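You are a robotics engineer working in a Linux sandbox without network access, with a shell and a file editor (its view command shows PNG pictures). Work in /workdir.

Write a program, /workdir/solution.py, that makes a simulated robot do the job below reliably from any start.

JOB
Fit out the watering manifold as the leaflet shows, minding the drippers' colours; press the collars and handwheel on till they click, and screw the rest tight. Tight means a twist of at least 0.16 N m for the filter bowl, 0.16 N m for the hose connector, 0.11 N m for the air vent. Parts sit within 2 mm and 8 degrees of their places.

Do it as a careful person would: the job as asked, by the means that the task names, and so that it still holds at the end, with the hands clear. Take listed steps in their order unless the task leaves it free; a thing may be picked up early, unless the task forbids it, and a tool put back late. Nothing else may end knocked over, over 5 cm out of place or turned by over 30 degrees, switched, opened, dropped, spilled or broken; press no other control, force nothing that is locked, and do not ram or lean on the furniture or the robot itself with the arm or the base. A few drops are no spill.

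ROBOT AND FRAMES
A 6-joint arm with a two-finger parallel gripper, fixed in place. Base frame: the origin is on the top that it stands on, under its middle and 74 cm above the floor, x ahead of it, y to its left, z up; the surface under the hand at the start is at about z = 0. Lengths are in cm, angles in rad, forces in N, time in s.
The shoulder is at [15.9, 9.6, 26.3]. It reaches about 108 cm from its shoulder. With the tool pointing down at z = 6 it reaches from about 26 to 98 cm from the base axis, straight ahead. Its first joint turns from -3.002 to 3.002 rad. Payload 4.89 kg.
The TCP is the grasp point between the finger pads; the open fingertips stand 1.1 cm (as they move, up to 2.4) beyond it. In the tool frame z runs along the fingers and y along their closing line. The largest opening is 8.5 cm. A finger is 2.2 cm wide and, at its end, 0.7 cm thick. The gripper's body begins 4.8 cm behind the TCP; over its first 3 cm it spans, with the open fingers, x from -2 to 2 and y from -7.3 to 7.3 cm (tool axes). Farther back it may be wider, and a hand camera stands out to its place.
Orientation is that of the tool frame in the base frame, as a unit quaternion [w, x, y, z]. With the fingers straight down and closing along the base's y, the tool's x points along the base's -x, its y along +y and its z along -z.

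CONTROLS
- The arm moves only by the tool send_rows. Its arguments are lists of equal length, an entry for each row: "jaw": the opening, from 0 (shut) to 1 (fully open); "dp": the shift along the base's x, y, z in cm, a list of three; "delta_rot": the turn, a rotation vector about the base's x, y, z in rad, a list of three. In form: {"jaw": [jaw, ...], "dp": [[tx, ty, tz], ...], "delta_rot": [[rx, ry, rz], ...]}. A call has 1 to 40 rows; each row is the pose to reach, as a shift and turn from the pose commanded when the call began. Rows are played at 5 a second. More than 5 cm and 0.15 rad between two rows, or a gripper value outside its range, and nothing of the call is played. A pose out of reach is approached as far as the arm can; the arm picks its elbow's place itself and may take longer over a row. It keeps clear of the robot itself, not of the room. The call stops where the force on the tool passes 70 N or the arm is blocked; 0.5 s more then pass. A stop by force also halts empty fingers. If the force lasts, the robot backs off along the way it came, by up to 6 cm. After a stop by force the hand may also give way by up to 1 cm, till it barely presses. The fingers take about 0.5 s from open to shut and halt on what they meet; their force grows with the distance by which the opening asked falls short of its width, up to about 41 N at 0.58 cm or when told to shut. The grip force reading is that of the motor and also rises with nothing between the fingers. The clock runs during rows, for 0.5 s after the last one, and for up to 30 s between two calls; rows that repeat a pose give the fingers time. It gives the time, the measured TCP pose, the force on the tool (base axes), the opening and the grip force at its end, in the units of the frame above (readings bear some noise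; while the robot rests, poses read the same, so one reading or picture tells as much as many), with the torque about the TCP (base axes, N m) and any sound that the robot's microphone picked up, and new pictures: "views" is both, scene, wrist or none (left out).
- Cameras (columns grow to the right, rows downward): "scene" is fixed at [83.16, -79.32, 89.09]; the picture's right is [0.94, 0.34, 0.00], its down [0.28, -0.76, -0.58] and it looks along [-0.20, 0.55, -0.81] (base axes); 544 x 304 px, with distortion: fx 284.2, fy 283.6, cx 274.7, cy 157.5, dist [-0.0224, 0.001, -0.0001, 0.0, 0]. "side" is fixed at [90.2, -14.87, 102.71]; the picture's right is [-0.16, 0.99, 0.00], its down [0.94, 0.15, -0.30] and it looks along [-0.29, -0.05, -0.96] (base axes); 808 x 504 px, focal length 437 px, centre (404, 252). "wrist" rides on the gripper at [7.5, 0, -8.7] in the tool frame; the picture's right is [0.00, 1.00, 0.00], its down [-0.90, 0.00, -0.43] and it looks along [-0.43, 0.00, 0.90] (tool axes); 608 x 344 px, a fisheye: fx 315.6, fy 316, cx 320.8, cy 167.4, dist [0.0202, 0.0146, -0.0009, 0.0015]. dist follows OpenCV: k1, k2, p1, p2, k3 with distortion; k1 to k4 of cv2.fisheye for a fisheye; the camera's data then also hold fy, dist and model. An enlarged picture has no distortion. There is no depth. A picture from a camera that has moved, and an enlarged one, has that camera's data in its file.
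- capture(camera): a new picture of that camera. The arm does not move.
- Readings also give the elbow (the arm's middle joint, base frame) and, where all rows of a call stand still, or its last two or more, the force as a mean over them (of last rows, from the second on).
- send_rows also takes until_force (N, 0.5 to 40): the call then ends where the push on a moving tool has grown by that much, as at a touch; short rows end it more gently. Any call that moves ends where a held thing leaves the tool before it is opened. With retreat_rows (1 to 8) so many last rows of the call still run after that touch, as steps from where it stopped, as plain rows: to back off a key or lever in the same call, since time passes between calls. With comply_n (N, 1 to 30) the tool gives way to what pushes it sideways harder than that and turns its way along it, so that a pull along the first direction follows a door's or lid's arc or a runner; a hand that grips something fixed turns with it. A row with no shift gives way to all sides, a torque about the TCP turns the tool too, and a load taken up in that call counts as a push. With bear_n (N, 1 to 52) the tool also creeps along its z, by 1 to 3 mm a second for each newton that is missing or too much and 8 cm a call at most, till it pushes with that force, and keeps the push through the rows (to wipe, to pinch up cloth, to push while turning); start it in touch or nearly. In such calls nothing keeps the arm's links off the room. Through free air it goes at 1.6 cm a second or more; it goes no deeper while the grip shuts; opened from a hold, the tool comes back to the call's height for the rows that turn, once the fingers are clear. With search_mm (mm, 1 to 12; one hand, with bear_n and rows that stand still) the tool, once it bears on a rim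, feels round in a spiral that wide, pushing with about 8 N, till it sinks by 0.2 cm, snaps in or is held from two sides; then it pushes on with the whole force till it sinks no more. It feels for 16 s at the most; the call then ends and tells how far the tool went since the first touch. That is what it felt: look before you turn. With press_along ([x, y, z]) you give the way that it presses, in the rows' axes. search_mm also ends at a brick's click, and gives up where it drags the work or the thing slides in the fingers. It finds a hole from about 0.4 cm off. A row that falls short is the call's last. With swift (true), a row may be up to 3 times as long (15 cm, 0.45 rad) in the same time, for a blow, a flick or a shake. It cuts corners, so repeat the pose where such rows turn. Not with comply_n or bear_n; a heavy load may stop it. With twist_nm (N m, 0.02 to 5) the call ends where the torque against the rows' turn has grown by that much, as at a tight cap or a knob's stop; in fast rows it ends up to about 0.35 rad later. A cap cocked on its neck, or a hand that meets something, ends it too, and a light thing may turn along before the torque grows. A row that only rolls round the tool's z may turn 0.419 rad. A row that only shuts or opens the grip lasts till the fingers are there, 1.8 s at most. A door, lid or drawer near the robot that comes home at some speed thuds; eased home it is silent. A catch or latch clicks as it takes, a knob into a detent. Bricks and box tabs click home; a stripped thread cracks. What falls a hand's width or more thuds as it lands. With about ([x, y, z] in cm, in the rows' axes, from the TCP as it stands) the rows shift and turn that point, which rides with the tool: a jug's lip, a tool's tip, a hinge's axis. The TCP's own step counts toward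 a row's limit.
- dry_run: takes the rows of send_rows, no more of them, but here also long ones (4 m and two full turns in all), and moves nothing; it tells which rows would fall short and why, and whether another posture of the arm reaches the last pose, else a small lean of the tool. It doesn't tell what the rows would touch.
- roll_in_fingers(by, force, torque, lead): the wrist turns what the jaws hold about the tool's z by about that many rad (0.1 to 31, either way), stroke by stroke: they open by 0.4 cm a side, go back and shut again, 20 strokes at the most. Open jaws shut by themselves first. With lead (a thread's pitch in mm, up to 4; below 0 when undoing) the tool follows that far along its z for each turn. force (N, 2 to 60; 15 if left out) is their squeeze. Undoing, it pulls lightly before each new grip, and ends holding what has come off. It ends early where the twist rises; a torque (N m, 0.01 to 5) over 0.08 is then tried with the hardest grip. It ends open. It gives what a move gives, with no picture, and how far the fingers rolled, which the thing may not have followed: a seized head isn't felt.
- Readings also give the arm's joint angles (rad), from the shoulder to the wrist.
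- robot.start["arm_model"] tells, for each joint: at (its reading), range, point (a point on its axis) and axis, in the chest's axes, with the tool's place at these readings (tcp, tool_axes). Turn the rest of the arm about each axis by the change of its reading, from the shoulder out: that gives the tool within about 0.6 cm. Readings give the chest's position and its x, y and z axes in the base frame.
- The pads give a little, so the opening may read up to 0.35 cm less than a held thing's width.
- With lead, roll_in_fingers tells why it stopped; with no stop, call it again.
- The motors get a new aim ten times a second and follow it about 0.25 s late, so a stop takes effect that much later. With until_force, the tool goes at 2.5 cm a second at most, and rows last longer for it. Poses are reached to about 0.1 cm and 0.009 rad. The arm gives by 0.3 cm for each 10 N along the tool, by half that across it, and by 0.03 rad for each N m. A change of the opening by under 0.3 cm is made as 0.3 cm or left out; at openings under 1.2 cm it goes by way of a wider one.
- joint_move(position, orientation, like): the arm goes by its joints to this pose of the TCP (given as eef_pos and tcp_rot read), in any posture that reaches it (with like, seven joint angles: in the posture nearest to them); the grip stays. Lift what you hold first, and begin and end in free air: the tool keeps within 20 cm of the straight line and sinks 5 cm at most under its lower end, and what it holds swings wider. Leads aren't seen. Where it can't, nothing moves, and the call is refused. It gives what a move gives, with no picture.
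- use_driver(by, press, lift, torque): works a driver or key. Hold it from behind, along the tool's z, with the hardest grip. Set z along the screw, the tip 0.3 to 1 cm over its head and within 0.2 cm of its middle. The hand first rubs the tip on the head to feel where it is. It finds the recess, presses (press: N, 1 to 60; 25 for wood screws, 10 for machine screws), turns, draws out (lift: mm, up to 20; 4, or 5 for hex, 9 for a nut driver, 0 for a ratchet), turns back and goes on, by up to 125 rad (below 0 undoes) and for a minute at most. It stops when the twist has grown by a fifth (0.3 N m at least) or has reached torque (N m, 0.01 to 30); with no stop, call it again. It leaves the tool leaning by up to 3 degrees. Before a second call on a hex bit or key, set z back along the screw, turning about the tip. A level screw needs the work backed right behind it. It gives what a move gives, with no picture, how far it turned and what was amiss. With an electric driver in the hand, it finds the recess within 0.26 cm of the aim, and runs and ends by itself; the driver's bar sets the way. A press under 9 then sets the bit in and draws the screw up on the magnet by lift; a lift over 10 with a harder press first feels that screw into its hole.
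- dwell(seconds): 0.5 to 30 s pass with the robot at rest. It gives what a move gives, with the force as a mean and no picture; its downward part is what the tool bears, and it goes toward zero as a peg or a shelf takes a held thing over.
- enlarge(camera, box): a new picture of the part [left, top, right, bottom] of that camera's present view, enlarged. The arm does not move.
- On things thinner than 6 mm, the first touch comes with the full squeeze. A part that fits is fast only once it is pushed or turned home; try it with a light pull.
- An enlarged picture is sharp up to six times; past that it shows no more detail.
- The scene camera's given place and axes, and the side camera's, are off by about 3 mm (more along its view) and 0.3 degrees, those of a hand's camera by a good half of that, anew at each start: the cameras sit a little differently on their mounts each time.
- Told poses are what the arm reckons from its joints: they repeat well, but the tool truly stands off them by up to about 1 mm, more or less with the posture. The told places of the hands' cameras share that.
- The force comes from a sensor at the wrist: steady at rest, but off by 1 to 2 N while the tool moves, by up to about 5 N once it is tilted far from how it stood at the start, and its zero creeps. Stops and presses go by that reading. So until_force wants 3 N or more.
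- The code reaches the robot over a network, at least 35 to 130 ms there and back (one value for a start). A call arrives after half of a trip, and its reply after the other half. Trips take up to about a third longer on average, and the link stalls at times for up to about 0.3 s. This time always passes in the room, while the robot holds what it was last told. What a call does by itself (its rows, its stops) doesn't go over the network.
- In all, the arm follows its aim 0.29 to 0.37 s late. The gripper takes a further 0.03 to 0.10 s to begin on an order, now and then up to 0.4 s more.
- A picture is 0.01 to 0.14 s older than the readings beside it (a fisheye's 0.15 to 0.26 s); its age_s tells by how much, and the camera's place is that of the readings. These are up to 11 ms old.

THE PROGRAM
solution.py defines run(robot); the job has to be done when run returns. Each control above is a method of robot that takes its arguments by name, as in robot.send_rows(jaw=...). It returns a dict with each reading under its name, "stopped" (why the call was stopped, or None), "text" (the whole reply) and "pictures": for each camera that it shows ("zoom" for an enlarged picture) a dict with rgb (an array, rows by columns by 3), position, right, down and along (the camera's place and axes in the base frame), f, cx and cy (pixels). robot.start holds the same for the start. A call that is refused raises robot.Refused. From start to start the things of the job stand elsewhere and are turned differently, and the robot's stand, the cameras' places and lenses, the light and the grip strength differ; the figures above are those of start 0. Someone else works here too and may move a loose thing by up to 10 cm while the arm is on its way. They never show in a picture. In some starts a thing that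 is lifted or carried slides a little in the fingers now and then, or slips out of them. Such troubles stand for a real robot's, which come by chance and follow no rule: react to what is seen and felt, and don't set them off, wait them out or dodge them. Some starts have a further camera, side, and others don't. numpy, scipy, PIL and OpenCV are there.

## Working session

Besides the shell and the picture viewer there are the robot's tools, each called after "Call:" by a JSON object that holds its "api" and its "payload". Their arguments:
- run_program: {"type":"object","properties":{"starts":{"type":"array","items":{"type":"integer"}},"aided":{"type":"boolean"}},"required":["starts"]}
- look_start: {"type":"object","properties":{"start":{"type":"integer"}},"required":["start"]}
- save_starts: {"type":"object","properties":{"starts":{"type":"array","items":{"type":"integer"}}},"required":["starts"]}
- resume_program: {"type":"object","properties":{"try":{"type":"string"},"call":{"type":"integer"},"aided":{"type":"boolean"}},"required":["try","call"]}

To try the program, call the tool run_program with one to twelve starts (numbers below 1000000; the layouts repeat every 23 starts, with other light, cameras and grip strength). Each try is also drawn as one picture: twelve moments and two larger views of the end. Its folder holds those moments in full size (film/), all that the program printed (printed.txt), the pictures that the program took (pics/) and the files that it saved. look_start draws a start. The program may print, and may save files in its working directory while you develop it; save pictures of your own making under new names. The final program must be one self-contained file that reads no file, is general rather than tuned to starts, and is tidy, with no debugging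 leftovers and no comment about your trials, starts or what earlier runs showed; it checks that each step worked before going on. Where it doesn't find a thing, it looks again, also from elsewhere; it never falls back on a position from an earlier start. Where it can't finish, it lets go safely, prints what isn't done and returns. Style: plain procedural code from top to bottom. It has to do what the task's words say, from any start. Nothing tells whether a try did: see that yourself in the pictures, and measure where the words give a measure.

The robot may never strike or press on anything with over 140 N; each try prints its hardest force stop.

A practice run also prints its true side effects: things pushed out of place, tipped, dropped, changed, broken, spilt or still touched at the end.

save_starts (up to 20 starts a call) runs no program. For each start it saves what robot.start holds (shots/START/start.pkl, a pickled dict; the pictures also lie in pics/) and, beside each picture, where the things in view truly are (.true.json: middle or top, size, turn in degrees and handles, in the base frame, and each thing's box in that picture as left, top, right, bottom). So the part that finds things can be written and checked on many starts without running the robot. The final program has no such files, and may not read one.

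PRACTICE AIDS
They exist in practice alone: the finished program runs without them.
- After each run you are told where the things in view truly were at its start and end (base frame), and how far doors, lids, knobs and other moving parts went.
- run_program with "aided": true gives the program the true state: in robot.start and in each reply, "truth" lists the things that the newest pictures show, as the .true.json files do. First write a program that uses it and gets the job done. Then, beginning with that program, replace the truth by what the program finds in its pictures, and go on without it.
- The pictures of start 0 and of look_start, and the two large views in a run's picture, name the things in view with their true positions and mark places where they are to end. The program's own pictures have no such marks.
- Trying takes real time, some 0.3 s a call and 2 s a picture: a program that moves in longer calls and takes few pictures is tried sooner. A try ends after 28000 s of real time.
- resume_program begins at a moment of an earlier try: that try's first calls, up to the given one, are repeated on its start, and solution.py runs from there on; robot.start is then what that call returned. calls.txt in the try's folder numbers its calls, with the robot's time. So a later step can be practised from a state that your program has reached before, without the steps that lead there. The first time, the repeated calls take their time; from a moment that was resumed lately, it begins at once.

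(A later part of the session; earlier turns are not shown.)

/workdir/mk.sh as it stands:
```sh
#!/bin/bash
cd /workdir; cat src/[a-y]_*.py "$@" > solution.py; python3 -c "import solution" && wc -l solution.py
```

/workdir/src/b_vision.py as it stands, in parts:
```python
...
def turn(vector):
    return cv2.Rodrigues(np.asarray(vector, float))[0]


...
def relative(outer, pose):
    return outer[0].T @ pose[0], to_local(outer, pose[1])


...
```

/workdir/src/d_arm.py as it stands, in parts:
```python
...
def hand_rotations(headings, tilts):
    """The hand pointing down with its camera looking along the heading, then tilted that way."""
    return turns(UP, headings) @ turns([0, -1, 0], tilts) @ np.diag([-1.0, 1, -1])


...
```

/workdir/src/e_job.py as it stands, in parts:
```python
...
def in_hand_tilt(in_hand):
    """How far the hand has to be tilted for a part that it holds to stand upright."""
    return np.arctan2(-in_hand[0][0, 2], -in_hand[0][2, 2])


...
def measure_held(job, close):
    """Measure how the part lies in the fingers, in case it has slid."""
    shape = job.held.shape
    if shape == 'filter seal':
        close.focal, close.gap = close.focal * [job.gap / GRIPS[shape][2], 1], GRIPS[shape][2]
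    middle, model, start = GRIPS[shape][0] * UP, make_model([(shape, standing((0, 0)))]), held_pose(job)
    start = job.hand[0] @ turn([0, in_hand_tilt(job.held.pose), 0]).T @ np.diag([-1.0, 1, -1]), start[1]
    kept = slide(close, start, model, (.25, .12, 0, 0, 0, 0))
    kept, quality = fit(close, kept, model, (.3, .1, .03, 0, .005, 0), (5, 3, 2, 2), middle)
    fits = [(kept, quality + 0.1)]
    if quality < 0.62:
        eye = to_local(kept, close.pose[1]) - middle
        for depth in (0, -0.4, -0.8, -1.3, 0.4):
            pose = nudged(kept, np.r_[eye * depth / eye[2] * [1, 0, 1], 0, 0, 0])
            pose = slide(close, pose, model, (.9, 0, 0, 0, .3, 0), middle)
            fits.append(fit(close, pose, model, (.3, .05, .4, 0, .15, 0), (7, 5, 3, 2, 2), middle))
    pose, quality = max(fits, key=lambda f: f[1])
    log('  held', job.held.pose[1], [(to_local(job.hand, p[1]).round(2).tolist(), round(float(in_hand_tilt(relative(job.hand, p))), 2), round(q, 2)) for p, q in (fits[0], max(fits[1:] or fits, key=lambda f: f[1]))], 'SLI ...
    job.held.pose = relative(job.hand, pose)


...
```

```bash
cd /workdir && cat src/b_vision.py
```

```text
# ---------------------------------------------------------------------------------------------
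# Geometry

def turn(vector):
    return cv2.Rodrigues(np.asarray(vector, float))[0]


def turn_vector(rotation):
    return cv2.Rodrigues(rotation)[0].ravel()


def yawed(angle):
    return turn([0, 0, angle])


def unit(vectors):
    return vectors / (np.linalg.norm(vectors, axis=-1, keepdims=True) + 1e-12)


def wrap(angle):
    return (angle + np.pi) % (2 * np.pi) - np.pi


def to_world(pose, points):
    return np.asarray(points, float) @ pose[0].T + pose[1]


def to_local(pose, points):
    return (np.asarray(points, float) - pose[1]) @ pose[0]


def compose(outer, inner):
    return outer[0] @ inner[0], to_world(outer, inner[1])


def relative(outer, pose):
    return outer[0].T @ pose[0], to_local(outer, pose[1])


def standing(xy, z=0.0, yaw=0.0):
    return yawed(yaw), np.array([xy[0], xy[1], z], float)


def lean_of(pose):
    """The angle between a pose's z axis and the vertical."""
    return np.arccos(np.clip(pose[0][2, 2], -1, 1))


def height_of(shape):
    return SHAPES[shape][0][-1][1]


def radius_of(shape):
    return max(r for r, _ in SHAPES[shape][0])


def tip_length(gap):
    """How far the fingertips stand beyond the TCP at this opening."""
    return np.sqrt(32.5 - (gap / 2 - 0.6) ** 2) - 3.28


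def leaflet_points(across, up):
    """Points of the leaflet's face, in the frame under the middle of its lower edge."""
    across, up = np.broadcast_arrays(np.asarray(across, float), np.asarray(up, float))
    return np.stack([across, up * np.sin(LEAFLET[2]), LEAFLET[3] + up * np.cos(LEAFLET[2])], -1)


# ---------------------------------------------------------------------------------------------
# Pictures

def make_view(picture, hand=None, gap=None):
    """A picture with its camera; hand and gap are given where the camera rides on the hand."""
    axes = np.array([picture['right'], picture['down'], picture['along']], float).T
    left, _, right = np.linalg.svd(axes)
    tone = cv2.GaussianBlur(100 * np.log(picture['rgb'].astype(np.float32) + 25), (0, 0), 0.7)
    dx, dy = (cv2.Sobel(tone, -1, a, b, scale=0.125) for a, b in ((1, 0), (0, 1)))
    return Record(pose=(left @ right, np.array(picture['position'], float)), rgb=picture['rgb'], tone=tone,
                  slopes=np.dstack([(dx * dx).sum(2), (dx * dy).sum(2), (dy * dy).sum(2)]),
                  focal=np.array([picture['f'], picture.get('fy', picture['f'])]),
                  centre=np.array([picture['cx'], picture['cy']]) - 0.5,
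                  dist=np.array(picture.get('dist', np.zeros(5)), float),
                  fisheye=picture.get('model') == 'fisheye', hand=hand, gap=gap, size=picture['rgb'].shape[1::-1])


def project(view, points):
    local = to_local(view.pose, points)
    flat = local[..., :2] / np.maximum(local[..., 2:], 1e-3)
    r, k = np.linalg.norm(flat, axis=-1, keepdims=True) + 1e-12, view.dist
    if view.fisheye:
        a = np.arctan(r)
        flat = flat / r * a * (1 + a ** 2 * (k[0] + a ** 2 * (k[1] + a ** 2 * (k[2] + a ** 2 * k[3]))))
    else:
        r = np.minimum(r, 1.5)
        flat = flat * (1 + r ** 2 * (k[0] + r ** 2 * k[1]))
    return np.clip(flat * view.focal + view.centre, -3000, 3000)


def rays(view, pixels):
    flat = ((np.asarray(pixels, float) - view.centre) / view.focal).reshape(-1, 1, 2)
    undistort = cv2.fisheye.undistortPoints if view.fisheye else cv2.undistortPoints
    flat = undistort(flat, np.eye(3), view.dist).reshape(-1, 2)
    return unit(np.c_[flat, np.ones(len(flat))] @ view.pose[0].T)


def on_plane(view, pixels, z):
    """Where the rays through these pixels come down to the height z."""
    along = rays(view, pixels)
    return view.pose[1] + along * ((z - view.pose[1][2]) / np.minimum(along[:, 2:], -0.05))


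def pixels_per_cm(view, point):
    return view.focal[0] / np.linalg.norm(point - view.pose[1])


def sample(image, pixels):
    """The image's values at a two-dimensional array of pixels."""
    return cv2.remap(image, pixels.astype(np.float32), None, cv2.INTER_LINEAR, borderMode=cv2.BORDER_REPLICATE)


def behind_box(eye, points, low, high):
    """Which points have the box low..high between them and the eye."""
    way = points - eye
    way = np.where(np.abs(way) < 1e-9, 1e-9, way)
    a, b = (np.array(low) - eye) / way, (np.array(high) - eye) / way
    enter, leave = np.minimum(a, b).max(-1), np.maximum(a, b).min(-1)
    return (enter < leave) & (enter < 1) & (leave > 0)


def in_sight(view, points):
    """Which points are inside the picture and not behind the fingers."""
    pixels = project(view, points)
    seen = ((pixels > 3) & (pixels < np.array(view.size) - 4)).all(-1)
    if view.hand is not None:
        eye, local = to_local(view.hand, view.pose[1]), to_local(view.hand, points)
        inner, tip = view.gap / 2, tip_length(view.gap)
        for mirror in ([1, 1, 1], [1, -1, 1]):
            for low, high in (((-1.1, inner - .03, tip - 4), (1.1, inner + .75, tip)),
                              ((-.8, inner + .5, tip - 4), (.8, inner + 1.45, tip - .6)),
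                              ((-2, inner - .1, -9), (2, inner + 3.2, tip - 3.9))):
                seen &= ~behind_box(eye * mirror, local * mirror, low, high)
    return seen


# ---------------------------------------------------------------------------------------------
# Outlines and fitting them

def outline(shape, eye):
    """Points and tangents on a solid's rims and flanks, for an eye given in its own frame."""
    outside, bore = SHAPES[shape]
    points, tangents = [], []
    for r, z in np.array(outside + bore)[RIMS[shape]]:
        a = np.linspace(0, 2 * np.pi, int(10 + 22 * r), endpoint=False)
        points.append(np.c_[r * np.cos(a), r * np.sin(a), np.full(len(a), z)])
        tangents.append(np.c_[-np.sin(a), np.cos(a), 0 * a])
    for (r0, z0), (r1, z1) in zip(outside, outside[1:]):
        if z1 - z0 < 0.35:
            continue
        graze = (r0 + (eye[2] - z0) * (r1 - r0) / (z1 - z0)) / (np.hypot(eye[0], eye[1]) + 1e-6)
        for side in (1, -1) if abs(graze) < 0.9 else ():
            a = np.arctan2(eye[1], eye[0]) + side * np.arccos(graze)
            ends = np.array([[r * np.cos(a), r * np.sin(a), z] for r, z in ((r0, z0), (r1, z1))])
            line, along = line_points(*ends, 0.3)
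            points.append(line)
            tangents.append(along)
    return np.vstack(points), np.vstack(tangents)


def line_points(start, end, step):
    count = max(1, int(np.linalg.norm(end - start) / step))
    points = start + (np.arange(count)[:, None] + 0.5) / count * (end - start)
    return points, np.tile(unit(end - start), (count, 1))


def polygon_points(corners, step):
    corners = np.array(corners, float)
    sides = [line_points(a, b, step) for a, b in zip(corners, np.roll(corners, -1, 0))]
    return np.vstack([s[0] for s in sides]), np.vstack([s[1] for s in sides])


def behind_solid(shape, eye, points):
    """Which points a solid hides from the eye; all are given in the solid's frame."""
    outside, bore = (np.array(p, float).reshape(-1, 2) for p in SHAPES[shape])
    way = unit(eye - points)
    middle = np.array([0, 0, outside[[0, -1], 1].mean()])
    bulk = np.linalg.norm(outside - [0, middle[2]], axis=1).max()
    ahead = ((middle - points) * way).sum(1)
    near = (np.linalg.norm(points + way * ahead[:, None] - middle, axis=1) < bulk) & (ahead > -bulk)
    first = np.maximum(ahead[near] - bulk, 0.05)
    steps = first[:, None] + (ahead[near] + bulk - first)[:, None] * np.linspace(0, 1, 40) ** 1.5
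    path = points[near, None] + way[near, None] * steps[..., None]
    r, z = np.hypot(path[..., 0], path[..., 1]), path[..., 2]
    inside = r < np.interp(z, outside[:, 1] + 1e-6 * np.arange(len(outside)), outside[:, 0], 0, 0) - 0.01
    if len(bore):
        inside &= r > np.interp(z, bore[:, 1] + 1e-6 * np.arange(len(bore)), bore[:, 0]) + 0.01
    near[near] = inside.any(1)
    return near


def visible_edges(view, pose, model):
    """The points and tangents of a model's edges that this view shows, in the base frame.

    A model has solids and screens, as (shape, pose in the model), and may have straight lines.
    Screens only hide what lies behind them."""
    eye = to_local(pose, view.pose[1])
    pieces = [model.lines] if model.lines else []
    for shape, place in model.solids:
        points, tangents = outline(shape, to_local(place, eye))
        pieces.append((to_world(place, points), tangents @ place[0].T))
    points, tangents = (np.vstack(column) for column in zip(*pieces))
    seen = in_sight(view, to_world(pose, points))
    for shape, place in model.solids + model.screens:
        seen[seen] = ~behind_solid(shape, to_local(place, eye), to_local(place, points[seen]))
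    return to_world(pose, points[seen]), tangents[seen] @ pose[0].T


def make_model(solids=(), screens=(), lines=None):
    return Record(solids=list(solids), screens=list(screens), lines=lines)


def picture_normals(view, points, tangents):
    pixels = project(view, points)
    along = unit(project(view, points + 0.01 * tangents) - pixels)
    return pixels, along, along[:, ::-1] * [-1, 1]


def edge_strength(view, pixels, normals):
    """How clearly the picture has an edge across these normals, from -1 to 1."""
    xx, xy, yy = np.moveaxis(sample(view.slopes, pixels), -1, 0)
    across = np.maximum(xx * normals[:, 0] ** 2 + 2 * xy * normals.prod(1) + yy * normals[:, 1] ** 2, 0)
    across, along = np.sqrt(across), np.sqrt(np.maximum(xx + yy - across, 0))
    return (across - along) / (across + along + 9)


def edge_offsets(view, points, tangents, reach):
    """For each outline point: how many pixels off the picture's edge is, how clear that edge is,
    and how a shift of the point moves it across the edge."""
    pixels, along, normals = picture_normals(view, points, tangents)
    steps = np.arange(-reach - 1, reach + 1.01, 0.5)
    across = pixels[:, None] + normals[:, None] * steps[:, None]
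    tone = sum(sample(view.tone, across + k * along[:, None]) for k in (-1, 0, 1)) / 3
    slope = np.linalg.norm(tone[:, 2:] - tone[:, :-2], axis=2)
    before, here, after, steps = slope[:, :-2], slope[:, 1:-1], slope[:, 2:], steps[2:-2]
    merit = np.sqrt(here) * (here >= after) * (here > before) * np.exp(-0.5 * (steps / (0.6 * reach)) ** 2)
    best = np.arange(len(points)), merit.argmax(1)
    bend = np.minimum(before[best] - 2 * here[best] + after[best], -1e-6)
    offsets = steps[best[1]] + np.clip(0.25 * (before[best] - after[best]) / bend, -0.5, 0.5)
    clarity = np.clip((here[best] - 2) / 8, 0, 1) * (merit[best] > 0)
    gains = np.stack([((project(view, points + 0.01 * e) - pixels) * normals).sum(1) / 0.01 for e in LEVEL], 1)
    return offsets, clarity, gains


def nudged(pose, step, pivot=(0, 0, 0)):
    """The pose after a shift and a turn about a pivot, all given in its own frame."""
    rotation = turn(step[3:])
    return compose(pose, (rotation, step[:3] + pivot - rotation @ pivot))


def slide(view, pose, model, spans, pivot=(0, 0, 0)):
    """The pose on a grid of shifts and turns (spans, in its own frame) that lies best on edges."""
    points, tangents = visible_edges(view, pose, model)
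    if len(points) < 8:
        return pose
    keep = slice(None, None, 1 + len(points) // 250)
    normals = picture_normals(view, points[keep], tangents[keep])[2]
    arms = to_local(pose, points[keep]) - pivot
    pitch = 1.6 / pixels_per_cm(view, points.mean(0))
    pitches = [pitch] * 3 + [pitch / np.linalg.norm(arms, axis=1).mean()] * 3
    axes = [np.linspace(-s, s, 2 * min(int(np.ceil(s / p)), 12) + 1) for s, p in zip(spans, pitches)]
    steps = np.stack(np.meshgrid(*axes), -1).reshape(-1, 6)
    moved = arms + pivot + steps[:, None, :3] + np.cross(steps[:, None, 3:], arms)
    score = edge_strength(view, project(view, to_world(pose, moved)), normals).mean(1)
    return nudged(pose, steps[score.argmax()], pivot)


def fit(view, pose, model, slack, reaches=(3, 2, 1.5, 1.5), pivot=(0, 0, 0)):
    """Fit a model's pose to the picture's edges; slack is how free each shift and turn is.

    Gives the pose and the share of the visible outline that then lies on an edge."""
    stiffness, total = np.diag(1 / np.maximum(slack, 1e-5) ** 2), np.zeros(6)
    for reach in reaches:
        points, tangents = visible_edges(view, pose, model)
        if len(points) < 15:
            return pose, 0.0
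        offsets, clarity, gains = edge_offsets(view, points, tangents, reach)
        gains = gains @ pose[0]
        gains = np.c_[gains, np.cross(to_local(pose, points) - pivot, gains)]
        step = np.zeros(6)
        for _ in range(3):
            weights = clarity / (1 + ((offsets - gains @ step) / (0.35 * reach)) ** 2)
            step = np.linalg.solve(gains.T @ (gains * weights[:, None]) + stiffness,
                                   gains.T @ (weights * offsets) - stiffness @ total)
        pose, total = nudged(pose, step, pivot), total + step
    pixels, _, normals = picture_normals(view, points, tangents)
    crisp = edge_strength(view, (pixels + normals * offsets[:, None])[None], normals)[0] > 0.12
    return pose, float(np.mean(crisp * np.exp(-0.5 * ((offsets - gains @ step) / 0.7) ** 2)))


def remount(view, mount):
    """Correct a view of the hand's camera for how that camera really sits on the hand."""
    rotation, origin = view.hand
    view.pose = (turn(rotation @ mount[3:]) @ view.pose[0], view.pose[1] + rotation @ mount[:3])


def calibrate(views, pose, model):
    """Fit the manifold's pose and the mounting error of the hand's camera to several views at once."""
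    stiffness = np.diag(1 / np.array([1, 1, 1e-4, 1e-4, 1e-4, .1, .15, .15, .25, .003, .003, .003]) ** 2)
    total = np.zeros(12)
    for reach in (5, 4, 3, 2, 1.5, 1.5, 1.5):
        rows = []
        for view in views:
            points, tangents = visible_edges(view, pose, model)
            offsets, clarity, gains = edge_offsets(view, points, tangents, reach)
            rows.append(np.c_[gains @ pose[0], np.cross(points - pose[1], gains) @ pose[0], -gains @ view.hand[0],
                              -np.cross(points - view.pose[1], gains) @ view.hand[0], offsets, clarity])
        rows = np.vstack(rows)
        gains, offsets, clarity, step = rows[:, :12], rows[:, 12], rows[:, 13], np.zeros(12)
        for _ in range(4):
            weights = 0.3 * clarity / (1 + ((offsets - gains @ step) / (0.35 * reach)) ** 2)
            step = np.linalg.solve(gains.T @ (gains * weights[:, None]) + stiffness,
                                   gains.T @ (weights * offsets) - stiffness @ total)
        pose, total = nudged(pose, step[:6]), total + step
        for view in views:
            remount(view, step[6:])
    return pose, total[6:]


# ---------------------------------------------------------------------------------------------
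# Finding the manifold and the leaflet

def tones(view):
    """Brightness and warmth (red against blue) of each pixel."""
    tone = view.tone / 100
    return tone.mean(2), tone[..., 0] - tone[..., 2]


def sweep(view, image, points, xs, ys, yaws):
    """The image's mean over a group of points, for each place and yaw of the thing that has them.
    xs and ys are in steps of 1 cm. Points that are out of sight count as the image's mean."""
    points = np.array(points, float)
    pad = int(np.linalg.norm(points[:, :2], axis=1).max()) + 2
    grid = np.stack(np.meshgrid(np.arange(xs[0] - pad, xs[-1] + pad + 1, 0.5),
                                np.arange(ys[0] - pad, ys[-1] + pad + 1, 0.5), indexing='ij'), -1)
    total = np.zeros((len(yaws), len(xs), len(ys)), np.float32)
    for z in np.unique(points[:, 2]):
        plane = np.dstack([grid, np.full(grid.shape[:2], z)])
        layer = np.where(in_sight(view, plane), sample(image, project(view, plane)), image.mean())
        for k, yaw in enumerate(yaws):
            for i, j in np.rint(2 * ((points[points[:, 2] == z] @ yawed(yaw).T)[:, :2] + pad)).astype(int):
                total[k] += layer[i:i + 2 * len(xs):2, j:j + 2 * len(ys):2]
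    return total / len(points)


def best_places(score, xs, ys, yaws, count):
    """The poses at the highest separate peaks of a sweep's score."""
    for _ in range(count):
        k, i, j = np.unravel_index(score.argmax(), score.shape)
        yield standing((xs[i], ys[j]), yaw=yaws[k])
        score[np.abs(wrap(yaws - yaws[k])) < 0.4, max(i - 4, 0):i + 5, max(j - 4, 0):j + 5] = -np.inf


def manifold_model(fitted=(), with_board=False):
    """The manifold's edges, with the parts fitted so far as (shape, pose on the manifold)."""
    x, y, z = BOARD
    lines = polygon_points([(-x, -y, z), (x, -y, z), (x, y, z), (-x, y, z)], 0.4) if with_board else None
    return make_model([(shape, standing(at)) for shape, at in FITTINGS] + list(fitted), lines=lines)


def spot_manifold(view, middle, span, fitted=()):
    """Search a square of the table for the manifold: a pale board with dark pipes on wood."""
    xs, ys = (np.arange(-span, span + 1.0) + round(m) for m in middle[:2])
    yaws = np.radians(np.arange(-180, 180, 5))
    bright, warm = tones(view)
    wood = wood_tone(view) / 100
    brass = np.clip(warm - (wood[0] - wood[2]), 0, 0.6)
    grey = np.clip(1 - warm / (wood[0] - wood[2]), 0, 0.8) - brass
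    along = np.arange(-12, 12.1, 2)
    board = [(x, y, 1.1) for x in along for y in (-6.4, 0.3) if y < 0 or x < 9]
    pipes = [(x, y, 3.3) for x in along[1:-1] for y in (-3.4, 4.0) if y < 0 or abs(x - VALVE[0]) > 2]
    pipes += [(10.5, y, 3.3) for y in (-1.5, 0.3, 2)]
    around = polygon_points([(-15.3, -9.2, 0), (15.3, -9.2, 0), (15.3, 9.2, 0), (-15.3, 9.2, 0)], 3)[0]

    def mean(image, points):
        return sweep(view, image, points, xs, ys, yaws)
    score = (mean(grey, board + pipes) - mean(grey, around) + 0.4 * mean(brass, [VALVE + (4.0,)])
             + 0.6 * np.clip(mean(bright, board) - mean(bright, pipes), -0.5, 0.5))
    found = [fit_manifold(view, pose, fitted) for pose in best_places(score, xs, ys, yaws, 3)]
    return max(found, key=lambda f: f[1])


def fit_manifold(view, pose, fitted=()):
    """Fit the manifold from a pose that may be about a centimetre off."""
    model = manifold_model(fitted, with_board=True)
    pose = slide(view, pose, model, (1.0, 1.0, 0, 0, 0, 0.06))
    return fit(view, pose, model, (1, 1, 0, 0, 0, 0.1))


def spot_leaflet(view, manifold):
    """Search behind the manifold for the leaflet: a white sheet with two dark drawings at its foot."""
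    middle = to_world(manifold, (0, 20, 0))
    xs, ys = (np.arange(-22, 23.0) + round(m) for m in middle[:2])
    yaws = np.arctan2(manifold[0][1, 0], manifold[0][0, 0]) + np.radians(np.arange(-50, 51, 2.5))
    bright, warm = tones(view)
    wood = wood_tone(view) / 100
    white = np.clip(1 - warm / (wood[0] - wood[2]), 0, 0.7) + np.clip(bright - wood.mean(), -0.6, 0.3)
    rungs, columns = np.array([0.7, 5, 10, 15, 20]), np.arange(-20, 21, 4)
    sheet = np.vstack([leaflet_points(columns, 0.7), leaflet_points(columns, 20)]
                      + [leaflet_points(x, rungs) for x in (-20.2, 20.2)])
    dark = np.vstack([leaflet_points(x, (2.5, 5)) for x in (9, 12, 15, 18)] + [leaflet_points((-3, 0, 2), 4)])
    beside = np.vstack([leaflet_points(x, rungs) for x in (-22.5, 22.5)] + [[(x, -1.5, 0) for x in columns]])

    def mean(points):
        return sweep(view, white, points, xs, ys, yaws)
    half, length = LEAFLET[:2]
    model = make_model(lines=polygon_points(leaflet_points((-half, half, half, -half), (0, 0, length, length)), 0.7))
    found = []
    for pose in best_places(mean(sheet) - 0.6 * mean(beside) - 0.4 * mean(dark), xs, ys, yaws, 2):
        pose = slide(view, pose, model, (1.5, 1.5, 0, 0, 0, 0.05))
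        found.append(fit(view, pose, model, (1, 1, 0.02, 0.003, 0, 0.1)))
    return max(found, key=lambda f: f[1])


def wood_tone(view):
    """The tone of the table's wood in this picture: the commonest light brown."""
    tone = view.tone[::3, ::3].reshape(-1, 3)
    warmth, redness, bright = tone[:, 0] - tone[:, 2], tone[:, 0] - tone[:, 1], tone.mean(1)
    brown = (warmth > 8) & (warmth < 60) & (redness > 0.15 * warmth) & (redness < 0.8 * warmth) & (bright > 450)
    if brown.sum() < 200:
        return np.array([525.0, 516.0, 503.0])
    brown &= bright >= np.percentile(bright[brown], 30)
    return np.median(tone[brown], 0)
```

```bash
cd /workdir && cat src/c_parts.py dev.py mont.py
```

```text
# ---------------------------------------------------------------------------------------------
# Finding the parts

def ramp(values, zero, one):
    return np.clip((values - zero) / (one - zero), 0, 1)


def likeness(view, kind, wood):
    """How much each pixel has the colour of this kind of part, from 0 to 1."""
    hue, spread, strength, darkest, brightest = KINDS[kind][2]
    tone = view.tone - wood.astype(np.float32)
    red, yellow, bright = tone[..., 0] - tone[..., 1], tone[..., 1] - tone[..., 2], tone.mean(2)
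    lit = ramp(bright, darkest - 12, darkest + 4) * ramp(bright, brightest + 14, brightest - 8)
    if strength == 0:
        return lit * ramp(red + yellow, 4.5, -4) * ramp(np.hypot(red, yellow), 34, 24)
    off = np.abs(wrap(np.arctan2(yellow, red) - np.radians(hue))) / np.radians(spread)
    chroma = np.hypot(red, yellow) / strength
    return (lit * ramp(off, 1.1, 0.6) * ramp(chroma, 0.35, 0.9) * ramp(chroma, 5, 3.5)).astype(np.float32)


def skin(shape):
    """Points spread over the outside of a solid."""
    profile = np.array(SHAPES[shape][0], float)
    heights = np.linspace(RACK[1] - RACK[0] + 0.1 if shape == 'dripper' else 0.02, height_of(shape) - 0.02, 9)
    radii = np.interp(heights, profile[:, 1] + 1e-6 * np.arange(len(profile)), profile[:, 0])
    a = np.linspace(0, 2 * np.pi, 16, endpoint=False)
    return np.stack([np.outer(radii, np.cos(a)), np.outer(radii, np.sin(a)), np.outer(heights, a ** 0)], -1).reshape(-1, 3)


def coverage(view, image, shape, pose):
    """How well the image's bright patch matches the silhouette of a solid, from -1 to 1."""
    points = skin(shape)
    seen = in_sight(view, to_world(pose, points))
    if seen.mean() < 0.6:
        return 0.0
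    inner = points * [0.86, 0.86, 0.9] + 0.05 * height_of(shape) * UP
    inside = sample(image, project(view, to_world(pose, inner[seen]))[None]).mean()
    hull = cv2.convexHull(project(view, to_world(pose, points)).astype(np.float32))[:, 0]
    rim, along = polygon_points(hull, 1.5)
    rim = rim + along[:, ::-1] * [1, -1] * (1.5 + 0.3 * pixels_per_cm(view, pose[1]))
    return float(inside - sample(image, rim[None]).mean())


def hollowness(view, shape, pose):
    """How much darker the middle of a solid's top is than its rim, from 0 to 1."""
    a = np.linspace(0, 2 * np.pi, 12, endpoint=False)
    ring = np.c_[np.cos(a), np.sin(a), 0 * a]
    middle, rim = (sample(view.tone, project(view, to_world(pose, r * ring + height_of(shape) * UP))[None]).mean()
                   for r in (0.3, 0.95))
    return ramp(rim - middle, 10, 35)


def patches(view, image, middle, span, z, radius):
    """The places at height z, within a square, where the image has a bright patch of that radius."""
    steps = np.arange(-span, span, 0.25)
    plane = np.stack(np.meshgrid(steps + middle[0], steps + middle[1], [z]), -1)[:, :, 0]
    flat = sample(image, project(view, plane))
    blobs = cv2.GaussianBlur(flat, (0, 0), 2.8 * radius) - cv2.GaussianBlur(flat, (0, 0), 7 * radius)
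    peaks = (blobs == cv2.dilate(blobs, np.ones((9, 9)))) & (blobs > 0.1)
    places = plane[peaks][np.argsort(-blobs[peaks])]
    return places[in_sight(view, places)]


def spot(view, kind, middle, span, hidden, wood, least=1.08):
    """The parts of one kind that stand within a square, at the height of its middle."""
    shape = KINDS[kind][0]
    image, height = likeness(view, kind, wood), height_of(shape)
    floor = middle[2]
    places = patches(view, image, middle, span, floor + 0.6 * height, radius_of(shape))
    places = places[distances(np.linspace(places, np.tile(view.pose[1], (len(places), 1)), 60), hidden).min(0) > 0]
    found, model = [], make_model([(shape, standing((0, 0)))])
    for place in places[:20]:
        if coverage(view, image, shape, standing(place, floor)) < 0.1:
            continue
        away = 0.05 * height * unit((place - view.pose[1]) * [1, 1, 0])
        pose = max((standing(place + k * away, floor) for k in range(-4, 3)), key=lambda p: coverage(view, image, shape, p))
        pose = slide(view, pose, model, (0.5, 0.5, 0, 0, 0, 0))
        pose, crispness = fit(view, pose, model, (0.3, 0.3, 0, 0, 0, 0), (2, 1.5))
        merit = coverage(view, image, shape, pose) + crispness
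        if kind in ('air vent', 'filter screen'):
            merit -= 0.4 * abs(hollowness(view, shape, pose) - (kind == 'filter screen'))
        found.append(Record(kind=kind, shape=shape, pose=pose, merit=merit,
                            distance=np.linalg.norm(pose[1] - view.pose[1])))
    return [part for part in found if part.merit > least]
import glob,json,pickle,time,os,sys
import numpy as np,cv2
np.set_printoptions(precision=3,suppress=True,linewidth=200)
exec(''.join(open(f).read() for f in sorted(glob.glob('/workdir/src/[a-y]_*.py'))))
import cam as _cam
load=_cam.load
things,start=_cam.things,_cam.start
CT=np.array([[0,1,0],[-.9022,0,-.4313],[-.4313,0,.9022]])
def wview(f,gap=8.5):
    c=_cam.load(f);W=np.array([c['right'],c['down'],c['along']]).T;R=W@CT
    return make_view(c,(R,c['position']-R@CAMERA_AT),gap)
def draw(im,view,pose,model,col=(255,0,255),k=1):
    for p in project(view,visible_edges(view,pose,model)[0]): cv2.circle(im,(int((p[0]+.5)*k*8-4),int((p[1]+.5)*k*8-4)),5,col,-1,cv2.LINE_AA,3)
def tile(ims,cols,out='/workdir/pics/m.png',size=None):
    if size: ims=[cv2.resize(i,size,interpolation=cv2.INTER_AREA) for i in ims]
    ims=list(ims)
    while len(ims)%cols: ims.append(ims[0]*0)
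    cv2.imwrite(out,np.vstack([np.hstack(ims[i:i+cols]) for i in range(0,len(ims),cols)]))
def yaw_of(p): return np.degrees(np.arctan2(p[0][1,0],p[0][0,0]))
def state(run,call):
    f=glob.glob(f'/workdir/runs/{run}*/state_{call}.pkl')[0]
    return Record(**pickle.load(open(f,'rb')))
import sys,cv2,numpy as np
out=sys.argv[1];cols=int(sys.argv[2]);sc=float(sys.argv[3]);fs=sys.argv[4:]
ims=[cv2.imread(f) for f in fs]
h=max(i.shape[0] for i in ims);w=max(i.shape[1] for i in ims)
L=[]
for f,i in zip(fs,ims):
    c=np.zeros((h,w,3),np.uint8);c[:i.shape[0],:i.shape[1]]=i
    c=cv2.resize(c,None,fx=sc,fy=sc,interpolation=cv2.INTER_CUBIC if sc>1 else cv2.INTER_AREA)
    cv2.putText(c,f.split('/')[-1][:-4],(3,14),0,0.45,(0,255,255),1);L.append(c)
while len(L)%cols:L.append(L[0]*0)
cv2.imwrite(out,np.vstack([np.hstack(L[i:i+cols]) for i in range(0,len(L),cols)]))
```

```bash
cd /workdir && sed -i 's/turn(\[0, in_hand_tilt(job.held.pose), 0\]).T @ np.diag/turn([0, in_hand_tilt(job.held.pose), 0]) @ np.diag/' src/e_job.py && python3 - <<'P'
from dev import *
H=(hand_rotations(0.3,0.4),np.array([50,0,10.]))
part=(np.eye(3),np.array([50,0,5.]))
rel=relative(H,part)
print(in_hand_tilt(rel))
R=H[0]@turn([0,in_hand_tilt(rel),0])@np.diag([-1.,1,-1])
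print(R)
P
./mk.sh; ls runs | tail -8; ls runs/024*230*
```

```text
0.4
[[ 0.955 -0.296  0.   ]
 [ 0.296  0.955 -0.   ]
 [-0.     0.     1.   ]]
1499 solution.py
020_start11
021_start11
022_start11
023_start11
024_start230
024_start233
024_start238
024_start245
calls.txt
film
film.png
pics
printed.txt
solution.py
state_121.pkl
state_146.pkl
state_170.pkl
state_191.pkl
state_225.pkl
state_24.pkl
state_250.pkl
state_274.pkl
state_298.pkl
state_339.pkl
state_365.pkl
state_398.pkl
state_437.pkl
state_45.pkl
state_464.pkl
state_487.pkl
state_69.pkl
state_95.pkl
```

View /workdir/start0/pics/000_side.png

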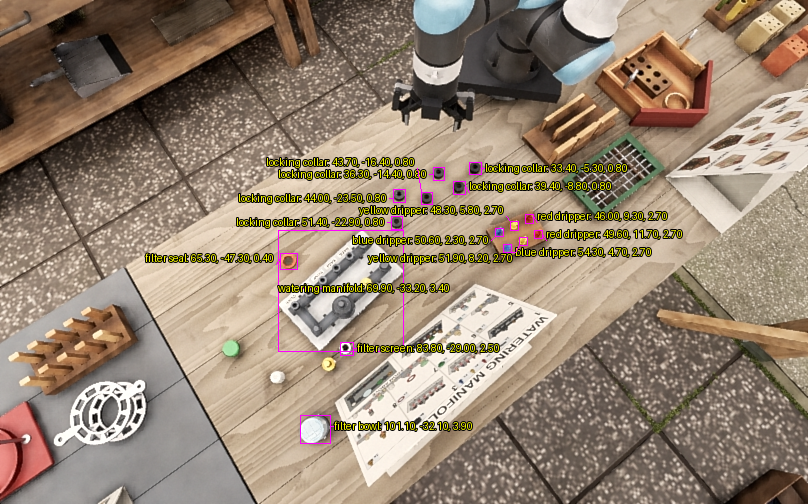

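Call:
{"api": "run_program", "payload": {"starts": [461,462,463,464,465,466]}}

```text
start 461: the program ran to its end; ended at 1053 s after 557 calls; force stops 0; side effects: none; picture: runs/025_start461/film.png
truly, at the start (base frame, cm): watering manifold middle [31.9, 1.1, 3.4], turned -63.0 degrees; blue dripper middle [17.1, 36.4, 2.7], turned -54.0 degrees; yellow dripper middle [14.6, 39.8, 2.7], turned -54.0 degrees; red dripper middle [12.1, 43.2, 2.7], turned -54.0 degrees; red dripper middle [15.7, 45.8, 2.7], turned -54.0 degrees; blue dripper middle [20.6, 39.0, 2.7], turned -54.0 degrees; yellow dripper middle [18.2, 42.4, 2.7], turned -54.0 degrees; filter seal middle [46.6, -12.8, 0.4], turned -30.0 degrees; filter screen middle [55.0, -11.9, 2.5], turned -19.0 degrees; locking collar middle [-0.6, 21.5, 0.8], turned -63.0 degrees; locking collar middle [4.5, 28.4, 0.8], turned -56.0 degrees; locking collar middle [22.6, 22.2, 0.8], turned -22.0 degrees; locking collar middle [4.4, 38.4, 0.8], turned -63.0 degrees; locking collar middle [13.4, 20.1, 0.8], turned -17.0 degrees; locking collar middle [11.7, 32.3, 0.8], turned -58.0 degrees; filter bowl middle [65.4, 3.3, 3.9], turned -35.0 degrees
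truly, at the end (base frame, cm): watering manifold middle [32.0, 1.2, 3.4], turned -63.0 degrees; blue dripper middle [31.8, -6.0, 5.7], turned -147.0 degrees; yellow dripper middle [33.7, -9.7, 5.7], turned -162.0 degrees; red dripper middle [29.9, -2.3, 5.7], turned -162.0 degrees; red dripper middle [28.0, 1.5, 5.7], turned -147.0 degrees; blue dripper middle [24.1, 8.9, 5.7], turned -102.0 degrees; yellow dripper middle [26.1, 5.2, 5.7], turned -131.0 degrees; filter seal middle [37.0, 0.7, 5.2], turned -19.0 degrees; filter screen middle [37.0, 0.6, 7.9], turned -7.0 degrees; locking collar middle [33.7, -9.7, 4.6], turned 173.0 degrees; locking collar middle [29.9, -2.2, 4.6], turned -154.0 degrees; locking collar middle [28.0, 1.5, 4.6], turned -85.0 degrees; locking collar middle [24.2, 9.0, 4.6], turned -155.0 degrees; locking collar middle [31.8, -6.0, 4.6], turned -105.0 degrees; locking collar middle [26.1, 5.3, 4.6], turned -147.0 degrees; filter bowl middle [37.0, 0.6, 7.5], turned -65.0 degrees
all done

start 462: the program ran to its end; ended at 168 s after 121 calls; force stops 0; side effects: dm dripper5 is still touched; picture: runs/025_start462/film.png
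truly, at the start (base frame, cm): watering manifold middle [69.4, -33.3, 3.4], turned -53.0 degrees; blue dripper middle [68.1, -1.5, 2.7], turned -55.0 degrees; yellow dripper middle [65.7, 1.9, 2.7], turned -55.0 degrees; red dripper middle [63.3, 5.3, 2.7], turned -55.0 degrees; red dripper middle [66.9, 7.9, 2.7], turned -55.0 degrees; blue dripper middle [71.7, 1.0, 2.7], turned -55.0 degrees; yellow dripper middle [69.3, 4.4, 2.7], turned -55.0 degrees; filter seal middle [80.7, -48.3, 0.4], turned -38.0 degrees; filter screen middle [85.0, -26.9, 2.5], turned -45.0 degrees; locking collar middle [32.8, -12.2, 0.8], turned -53.0 degrees; locking collar middle [54.9, -9.2, 0.8], turned -65.0 degrees; locking collar middle [53.2, -16.4, 0.8], turned -44.0 degrees; locking collar middle [39.3, -9.5, 0.8], turned -76.0 degrees; locking collar middle [46.1, -1.6, 0.8], turned -50.0 degrees; locking collar middle [48.0, -7.8, 0.8], turned -81.0 degrees; filter bowl middle [95.7, -41.5, 3.9], turned -56.0 degrees
truly, at the end (base frame, cm): watering manifold middle [69.4, -33.3, 3.4], turned -53.0 degrees; blue dripper middle [60.4, -26.9, 5.7], turned -78.0 degrees; yellow dripper middle [63.0, -30.3, 5.7], turned -69.0 degrees; red dripper middle [65.5, -33.7, 5.7], turned -93.0 degrees; red dripper middle [68.0, -37.1, 5.7], turned -93.0 degrees; blue dripper middle [71.7, 1.0, 4.9], turned -55.0 degrees; yellow dripper middle [69.3, 4.4, 2.7], turned -55.0 degrees; filter seal middle [80.7, -48.3, 0.4], turned -38.0 degrees; filter screen middle [85.0, -26.9, 2.5], turned -45.0 degrees; locking collar middle [32.8, -12.2, 0.8], turned -53.0 degrees; locking collar middle [54.9, -9.2, 0.8], turned -65.0 degrees; locking collar middle [53.2, -16.4, 0.8], turned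 -44.0 degrees; locking collar middle [39.3, -9.5, 0.8], turned -76.0 degrees; locking collar middle [46.1, -1.6, 0.8], turned -50.0 degrees; locking collar middle [48.0, -7.8, 0.8], turned -81.0 degrees; filter bowl middle [95.7, -41.5, 3.9], turned -56.0 degrees
SETBACK 4 there is no free place for the blue dripper 121
SETBACK 4 there is no free place for the blue dripper 121
SETBACK 4 there is no free place for the blue dripper 121

start 463: the program ran to its end; ended at 265 s after 197 calls; force stops 0; side effects: none; picture: runs/025_start463/film.png
truly, at the start (base frame, cm): watering manifold middle [69.1, -26.9, 3.4], turned -26.0 degrees; blue dripper middle [48.6, 1.1, 2.7], turned -68.0 degrees; yellow dripper middle [47.0, 5.0, 2.7], turned -68.0 degrees; red dripper middle [45.5, 8.9, 2.7], turned -68.0 degrees; red dripper middle [49.6, 10.6, 2.7], turned -68.0 degrees; blue dripper middle [52.7, 2.8, 2.7], turned -68.0 degrees; yellow dripper middle [51.1, 6.7, 2.7], turned -68.0 degrees; filter seal middle [79.5, -46.4, 0.4], turned -32.0 degrees; filter screen middle [87.8, -35.5, 2.5], turned -35.0 degrees; locking collar middle [31.7, -9.1, 0.8], turned -12.0 degrees; locking collar middle [40.9, -25.3, 0.8], turned -31.0 degrees; locking collar middle [50.3, -17.5, 0.8], turned -29.0 degrees; locking collar middle [38.3, -1.9, 0.8], turned -46.0 degrees; locking collar middle [45.0, -3.5, 0.8], turned -43.0 degrees; locking collar middle [53.6, -7.3, 0.8], turned -66.0 degrees; filter bowl middle [98.9, -33.1, 3.9], turned -50.0 degrees
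truly, at the end (base frame, cm): watering manifold middle [69.1, -26.9, 3.4], turned -26.0 degrees; blue dripper middle [58.1, -25.4, 5.7], turned -94.0 degrees; yellow dripper middle [47.0, 5.0, 2.7], turned -68.0 degrees; red dripper middle [65.7, -29.1, 5.7], turned -94.0 degrees; red dripper middle [66.1, -6.1, 0.7], turned -129.0 degrees; blue dripper middle [52.7, 2.8, 2.7], turned -68.0 degrees; yellow dripper middle [62.0, -27.2, 5.7], turned -94.0 degrees; filter seal middle [79.5, -46.4, 0.4], turned -32.0 degrees; filter screen middle [87.8, -35.5, 2.5], turned -35.0 degrees; locking collar middle [31.7, -9.1, 0.8], turned -12.0 degrees; locking collar middle [40.9, -25.3, 0.8], turned -31.0 degrees; locking collar middle [50.3, -17.5, 0.8], turned -29.0 degrees; locking collar middle [38.3, -1.9, 0.8], turned -46.0 degrees; locking collar middle [45.0, -3.5, 0.8], turned -43.0 degrees; locking collar middle [53.6, -7.3, 0.8], turned -66.0 degrees; filter bowl middle [98.9, -33.1, 3.9], turned -50.0 degrees
SETBACK 2 the red dripper has left the fingers 83
SETBACK 3 no red dripper is to be seen 137
SETBACK 3 no red dripper is to be seen 167
SETBACK 3 no red dripper is to be seen 197

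start 464: the program ran to its end; ended at 596 s after 393 calls; force stops 0; side effects: dm collar4 is still touched; picture: runs/025_start464/film.png
truly, at the start (base frame, cm): watering manifold middle [70.7, -32.4, 3.4], turned -39.0 degrees; blue dripper middle [51.9, -0.4, 2.7], turned -32.0 degrees; yellow dripper middle [48.3, 1.8, 2.7], turned -32.0 degrees; red dripper middle [44.8, 4.1, 2.7], turned -32.0 degrees; red dripper middle [47.1, 7.8, 2.7], turned -32.0 degrees; blue dripper middle [54.2, 3.3, 2.7], turned -32.0 degrees; yellow dripper middle [50.7, 5.6, 2.7], turned -32.0 degrees; filter seal middle [80.5, -51.0, 0.4], turned -64.0 degrees; filter screen middle [93.3, -34.7, 2.5], turned -41.0 degrees; locking collar middle [36.4, -14.5, 0.8], turned -53.0 degrees; locking collar middle [42.2, -21.7, 0.8], turned -38.0 degrees; locking collar middle [47.2, -25.9, 0.8], turned -66.0 degrees; locking collar middle [39.4, -6.1, 0.8], turned -80.0 degrees; locking collar middle [51.1, -12.1, 0.8], turned -56.0 degrees; locking collar middle [46.0, -15.4, 0.8], turned -11.0 degrees; filter bowl middle [98.0, -40.9, 3.9], turned -80.0 degrees
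truly, at the end (base frame, cm): watering manifold middle [70.6, -32.4, 3.4], turned -39.0 degrees; blue dripper middle [60.3, -28.4, 5.7], turned -56.0 degrees; yellow dripper middle [76.5, -41.7, 5.7], turned -60.0 degrees; red dripper middle [70.1, -36.4, 5.7], turned -56.0 degrees; red dripper middle [66.8, -33.8, 5.7], turned -72.0 degrees; blue dripper middle [73.4, -39.1, 5.7], turned -56.0 degrees; yellow dripper middle [63.6, -31.1, 5.7], turned -57.0 degrees; filter seal middle [80.5, -51.0, 0.4], turned -64.0 degrees; filter screen middle [93.3, -34.7, 2.5], turned -41.0 degrees; locking collar middle [73.3, -39.1, 4.6], turned -47.0 degrees; locking collar middle [63.5, -31.1, 4.6], turned -33.0 degrees; locking collar middle [70.1, -36.4, 4.6], turned -60.0 degrees; locking collar middle [76.3, -41.7, 9.1], turned 128.0 degrees; locking collar middle [66.8, -33.7, 4.6], turned -66.0 degrees; locking collar middle [60.3, -28.4, 4.6], turned -20.0 degrees; filter bowl middle [98.0, -40.9, 3.9], turned -80.0 degrees
SETBACK 10 the collar has left the fingers 288
SETBACK 11 the collar does not go onto its seat 367
SETBACK 11 the collar does not go onto its seat 380
SETBACK 11 the collar does not go onto its seat 393

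start 465: the program ran to its end; ended at 343 s after 245 calls; force stops 0; side effects: none; picture: runs/025_start465/film.png
truly, at the start (base frame, cm): watering manifold middle [70.0, 25.3, 3.4], turned 9.0 degrees; blue dripper middle [38.2, 39.0, 2.7], turned -8.0 degrees; yellow dripper middle [34.1, 39.6, 2.7], turned -8.0 degrees; red dripper middle [29.9, 40.2, 2.7], turned -8.0 degrees; red dripper middle [30.5, 44.6, 2.7], turned -8.0 degrees; blue dripper middle [38.8, 43.4, 2.7], turned -8.0 degrees; yellow dripper middle [34.7, 44.0, 2.7], turned -8.0 degrees; filter seal middle [94.2, 28.6, 0.4], turned 4.0 degrees; filter screen middle [92.8, 40.1, 2.5], turned 12.0 degrees; locking collar middle [39.4, 10.6, 0.8], turned 36.0 degrees; locking collar middle [33.1, 13.7, 0.8], turned 5.0 degrees; locking collar middle [41.6, 22.0, 0.8], turned -15.0 degrees; locking collar middle [24.8, 21.0, 0.8], turned 23.0 degrees; locking collar middle [30.6, 31.9, 0.8], turned 0.0 degrees; locking collar middle [41.0, 32.3, 0.8], turned 7.0 degrees; filter bowl middle [98.9, 46.0, 3.9], turned 5.0 degrees
truly, at the end (base frame, cm): watering manifold middle [70.0, 25.3, 3.4], turned 9.0 degrees; blue dripper middle [60.2, 20.3, 5.7], turned -29.0 degrees; yellow dripper middle [60.5, 24.3, 1.7], turned -131.0 degrees; red dripper middle [68.5, 21.7, 5.7], turned -41.0 degrees; red dripper middle [72.7, 22.3, 5.7], turned -44.0 degrees; blue dripper middle [76.8, 23.0, 5.7], turned -42.0 degrees; yellow dripper middle [64.4, 21.0, 5.7], turned -44.0 degrees; filter seal middle [94.2, 28.6, 0.4], turned 4.0 degrees; filter screen middle [92.8, 40.1, 2.5], turned 12.0 degrees; locking collar middle [39.4, 10.6, 0.8], turned 36.0 degrees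; locking collar middle [33.1, 13.7, 0.8], turned 5.0 degrees; locking collar middle [41.6, 22.0, 0.8], turned -15.0 degrees; locking collar middle [24.8, 21.0, 0.8], turned 23.0 degrees; locking collar middle [30.6, 31.9, 0.8], turned 0.0 degrees; locking collar middle [41.0, 32.3, 0.8], turned 7.0 degrees; filter bowl middle [98.9, 46.0, 3.9], turned 5.0 degrees
SETBACK 1 the yellow dripper has left the fingers 61
DOUBT red dripper True inf
SETBACK 5 no yellow dripper is to be seen 185
SETBACK 5 no yellow dripper is to be seen 215
SETBACK 5 no yellow dripper is to be seen 245

start 466: the program ran to its end; ended at 592 s after 418 calls; force stops 0; side effects: none; picture: runs/025_start466/film.png
truly, at the start (base frame, cm): watering manifold middle [68.4, -30.5, 3.4], turned -17.0 degrees; blue dripper middle [54.4, -0.9, 2.7], turned -44.0 degrees; yellow dripper middle [51.3, 2.0, 2.7], turned -44.0 degrees; red dripper middle [48.3, 4.9, 2.7], turned -44.0 degrees; red dripper middle [51.3, 8.1, 2.7], turned -44.0 degrees; blue dripper middle [57.4, 2.3, 2.7], turned -44.0 degrees; yellow dripper middle [54.4, 5.2, 2.7], turned -44.0 degrees; filter seal middle [80.7, -52.5, 0.4], turned -68.0 degrees; filter screen middle [90.6, -47.3, 2.5], turned -66.0 degrees; locking collar middle [35.9, -2.3, 0.8], turned -37.0 degrees; locking collar middle [54.6, -8.9, 0.8], turned -16.0 degrees; locking collar middle [38.4, -24.3, 0.8], turned -23.0 degrees; locking collar middle [37.8, -10.3, 0.8], turned -44.0 degrees; locking collar middle [43.8, -5.6, 0.8], turned -61.0 degrees; locking collar middle [45.0, -18.0, 0.8], turned -13.0 degrees; filter bowl middle [104.1, -32.2, 3.9], turned -15.0 degrees
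truly, at the end (base frame, cm): watering manifold middle [68.4, -30.5, 3.4], turned -17.0 degrees; blue dripper middle [57.3, -30.8, 5.7], turned -76.0 degrees; yellow dripper middle [61.3, -32.0, 5.7], turned -75.0 degrees; red dripper middle [65.4, -33.2, 5.7], turned -75.0 degrees; red dripper middle [69.4, -34.4, 5.7], turned -75.0 degrees; blue dripper middle [73.5, -35.6, 5.7], turned -75.0 degrees; yellow dripper middle [77.4, -36.8, 5.7], turned -75.0 degrees; filter seal middle [80.7, -52.5, 0.4], turned -68.0 degrees; filter screen middle [90.6, -47.3, 2.5], turned -66.0 degrees; locking collar middle [35.9, -2.3, 0.8], turned -37.0 degrees; locking collar middle [61.4, -32.0, 4.6], turned -33.0 degrees; locking collar middle [65.4, -33.2, 4.6], turned -10.0 degrees; locking collar middle [37.8, -10.3, 0.8], turned -44.0 degrees; locking collar middle [69.4, -34.4, 4.6], turned -77.0 degrees; locking collar middle [57.3, -30.8, 4.6], turned -12.0 degrees; filter bowl middle [104.1, -32.2, 3.9], turned -15.0 degrees
SETBACK 10 no collar is to be seen 358
SETBACK 10 no collar is to be seen 388
SETBACK 10 no collar is to be seen 418
```

```bash
cd /workdir && echo ---462; tail -12 runs/025_start462/log.txt | cut -c1-260; echo ---463; grep -n -B12 -A12 "SETBACK" runs/025_start463/log.txt | head -60 | cut -c1-260; echo; sed -n 76,86p runs/025_start463/calls.txt | cut -c1-250
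```

```text
---462
    push 10 141.7 [ 68.045 -36.996   3.599] F [ 0.4 -0.5  0.8] gap 1.24 STOP 
    off [-0.024  0.056]
    push 20 144.3 [ 68.034 -37.01    3.588] F [ 0.1 -0.6  1.1] gap 1.24 STOP 
  inspect [0.04  0.012 0.053] 0.7 0.99
== 4 blue dripper call 109 t 147.8
  again [1.58]
  gripped blue dripper [71.693  0.989  0.6  ] gap 1.24 50.6 [ 0.16 -0.02  0.82] tilt 0.15 1.689
SETBACK there is no free place for the blue dripper
== 4 blue dripper call 121 t 167.6
SETBACK there is no free place for the blue dripper
== 4 blue dripper call 121 t 167.6
SETBACK there is no free place for the blue dripper
---463
14-  gripped yellow dripper [51.153  6.689  0.6  ] gap 1.25 39.6 [-0.4   0.02  0.62] tilt 0.01 1.574
15-  seat [ 61.957 -27.227  -0.   ] 0.49 [ 0.001 -0.008  0.   ] 0.29
16-  held [-0.009  0.     3.89 ] [([-0.04, -0.05, 3.89], -0.01, 0.64), ([-0.04, -0.05, 3.9], -0.0, 0.54)] 
17-    push 10 91.3 [ 62.015 -27.261   3.619] F [0.  0.  0.6] gap 1.25 STOP 
18-    off [-0.038 -0.039]
19-    push 20 94.0 [ 62.035 -27.261   3.609] F [-0.1  0.1  0.9] gap 1.25 STOP 
20-  inspect [0.022 0.007 0.065] 0.65 0.95
21-== 2 red dripper call 73 t 97.5
22-  again [1.5]
23-  gripped red dripper [49.579 10.573  0.6  ] gap 1.25 39.9 [-0.01 -0.17  0.37] tilt 0.0 1.571
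24-      heard thud 112.8
25-      stopped stopped in row 8: the held thing left the tool; the commanded pose is now the measured one 112.8 [62.32 -8.12 12.53]
26:SETBACK the red dripper has left the fingers
27-== 2 red dripper call 83 t 112.8
28-  again [1.51]
29-  gripped red dripper [45.523  8.901  0.6  ] gap 1.25 39.9 [-0.35  0.1   0.76] tilt 0.0 1.571
30-  seat [ 65.774 -29.068  -0.   ] 0.43 [ 0.035  0.034 -0.   ] 0.23
31-  held [-0.002 -0.     3.93 ] [([-0.07, -0.05, 3.92], 0.0, 0.68), ([-0.05, -0.05, 3.87], -0.0, 0.62)] 
32-    push 10 139.4 [ 65.786 -29.052   3.614] F [-0.8 -0.3  0.9] gap 1.25 STOP 
33-    off [0.007 0.019]
34-    push 20 142.0 [ 65.776 -29.042   3.614] F [-0.3  0.4  1. ] gap 1.25 STOP 
35-  inspect [-0.011  0.011  0.011] 0.58 0.98
36-== 3 red dripper call 107 t 145.6
37:SETBACK no red dripper is to be seen
38-== 3 red dripper call 137 t 185.3
39:SETBACK no red dripper is to be seen
40-== 3 red dripper call 167 t 225.6
41:SETBACK no red dripper is to be seen

76 102.9 s send_rows
77 103.0 s capture
78 104.4 s send_rows
79 107.5 s send_rows
80 109.0 s send_rows
81 110.5 s send_rows
82 110.7 s dry_run
83 112.8 s send_rows
84 113.0 s dry_run
85 115.3 s send_rows
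86 116.8 s send_rows
```

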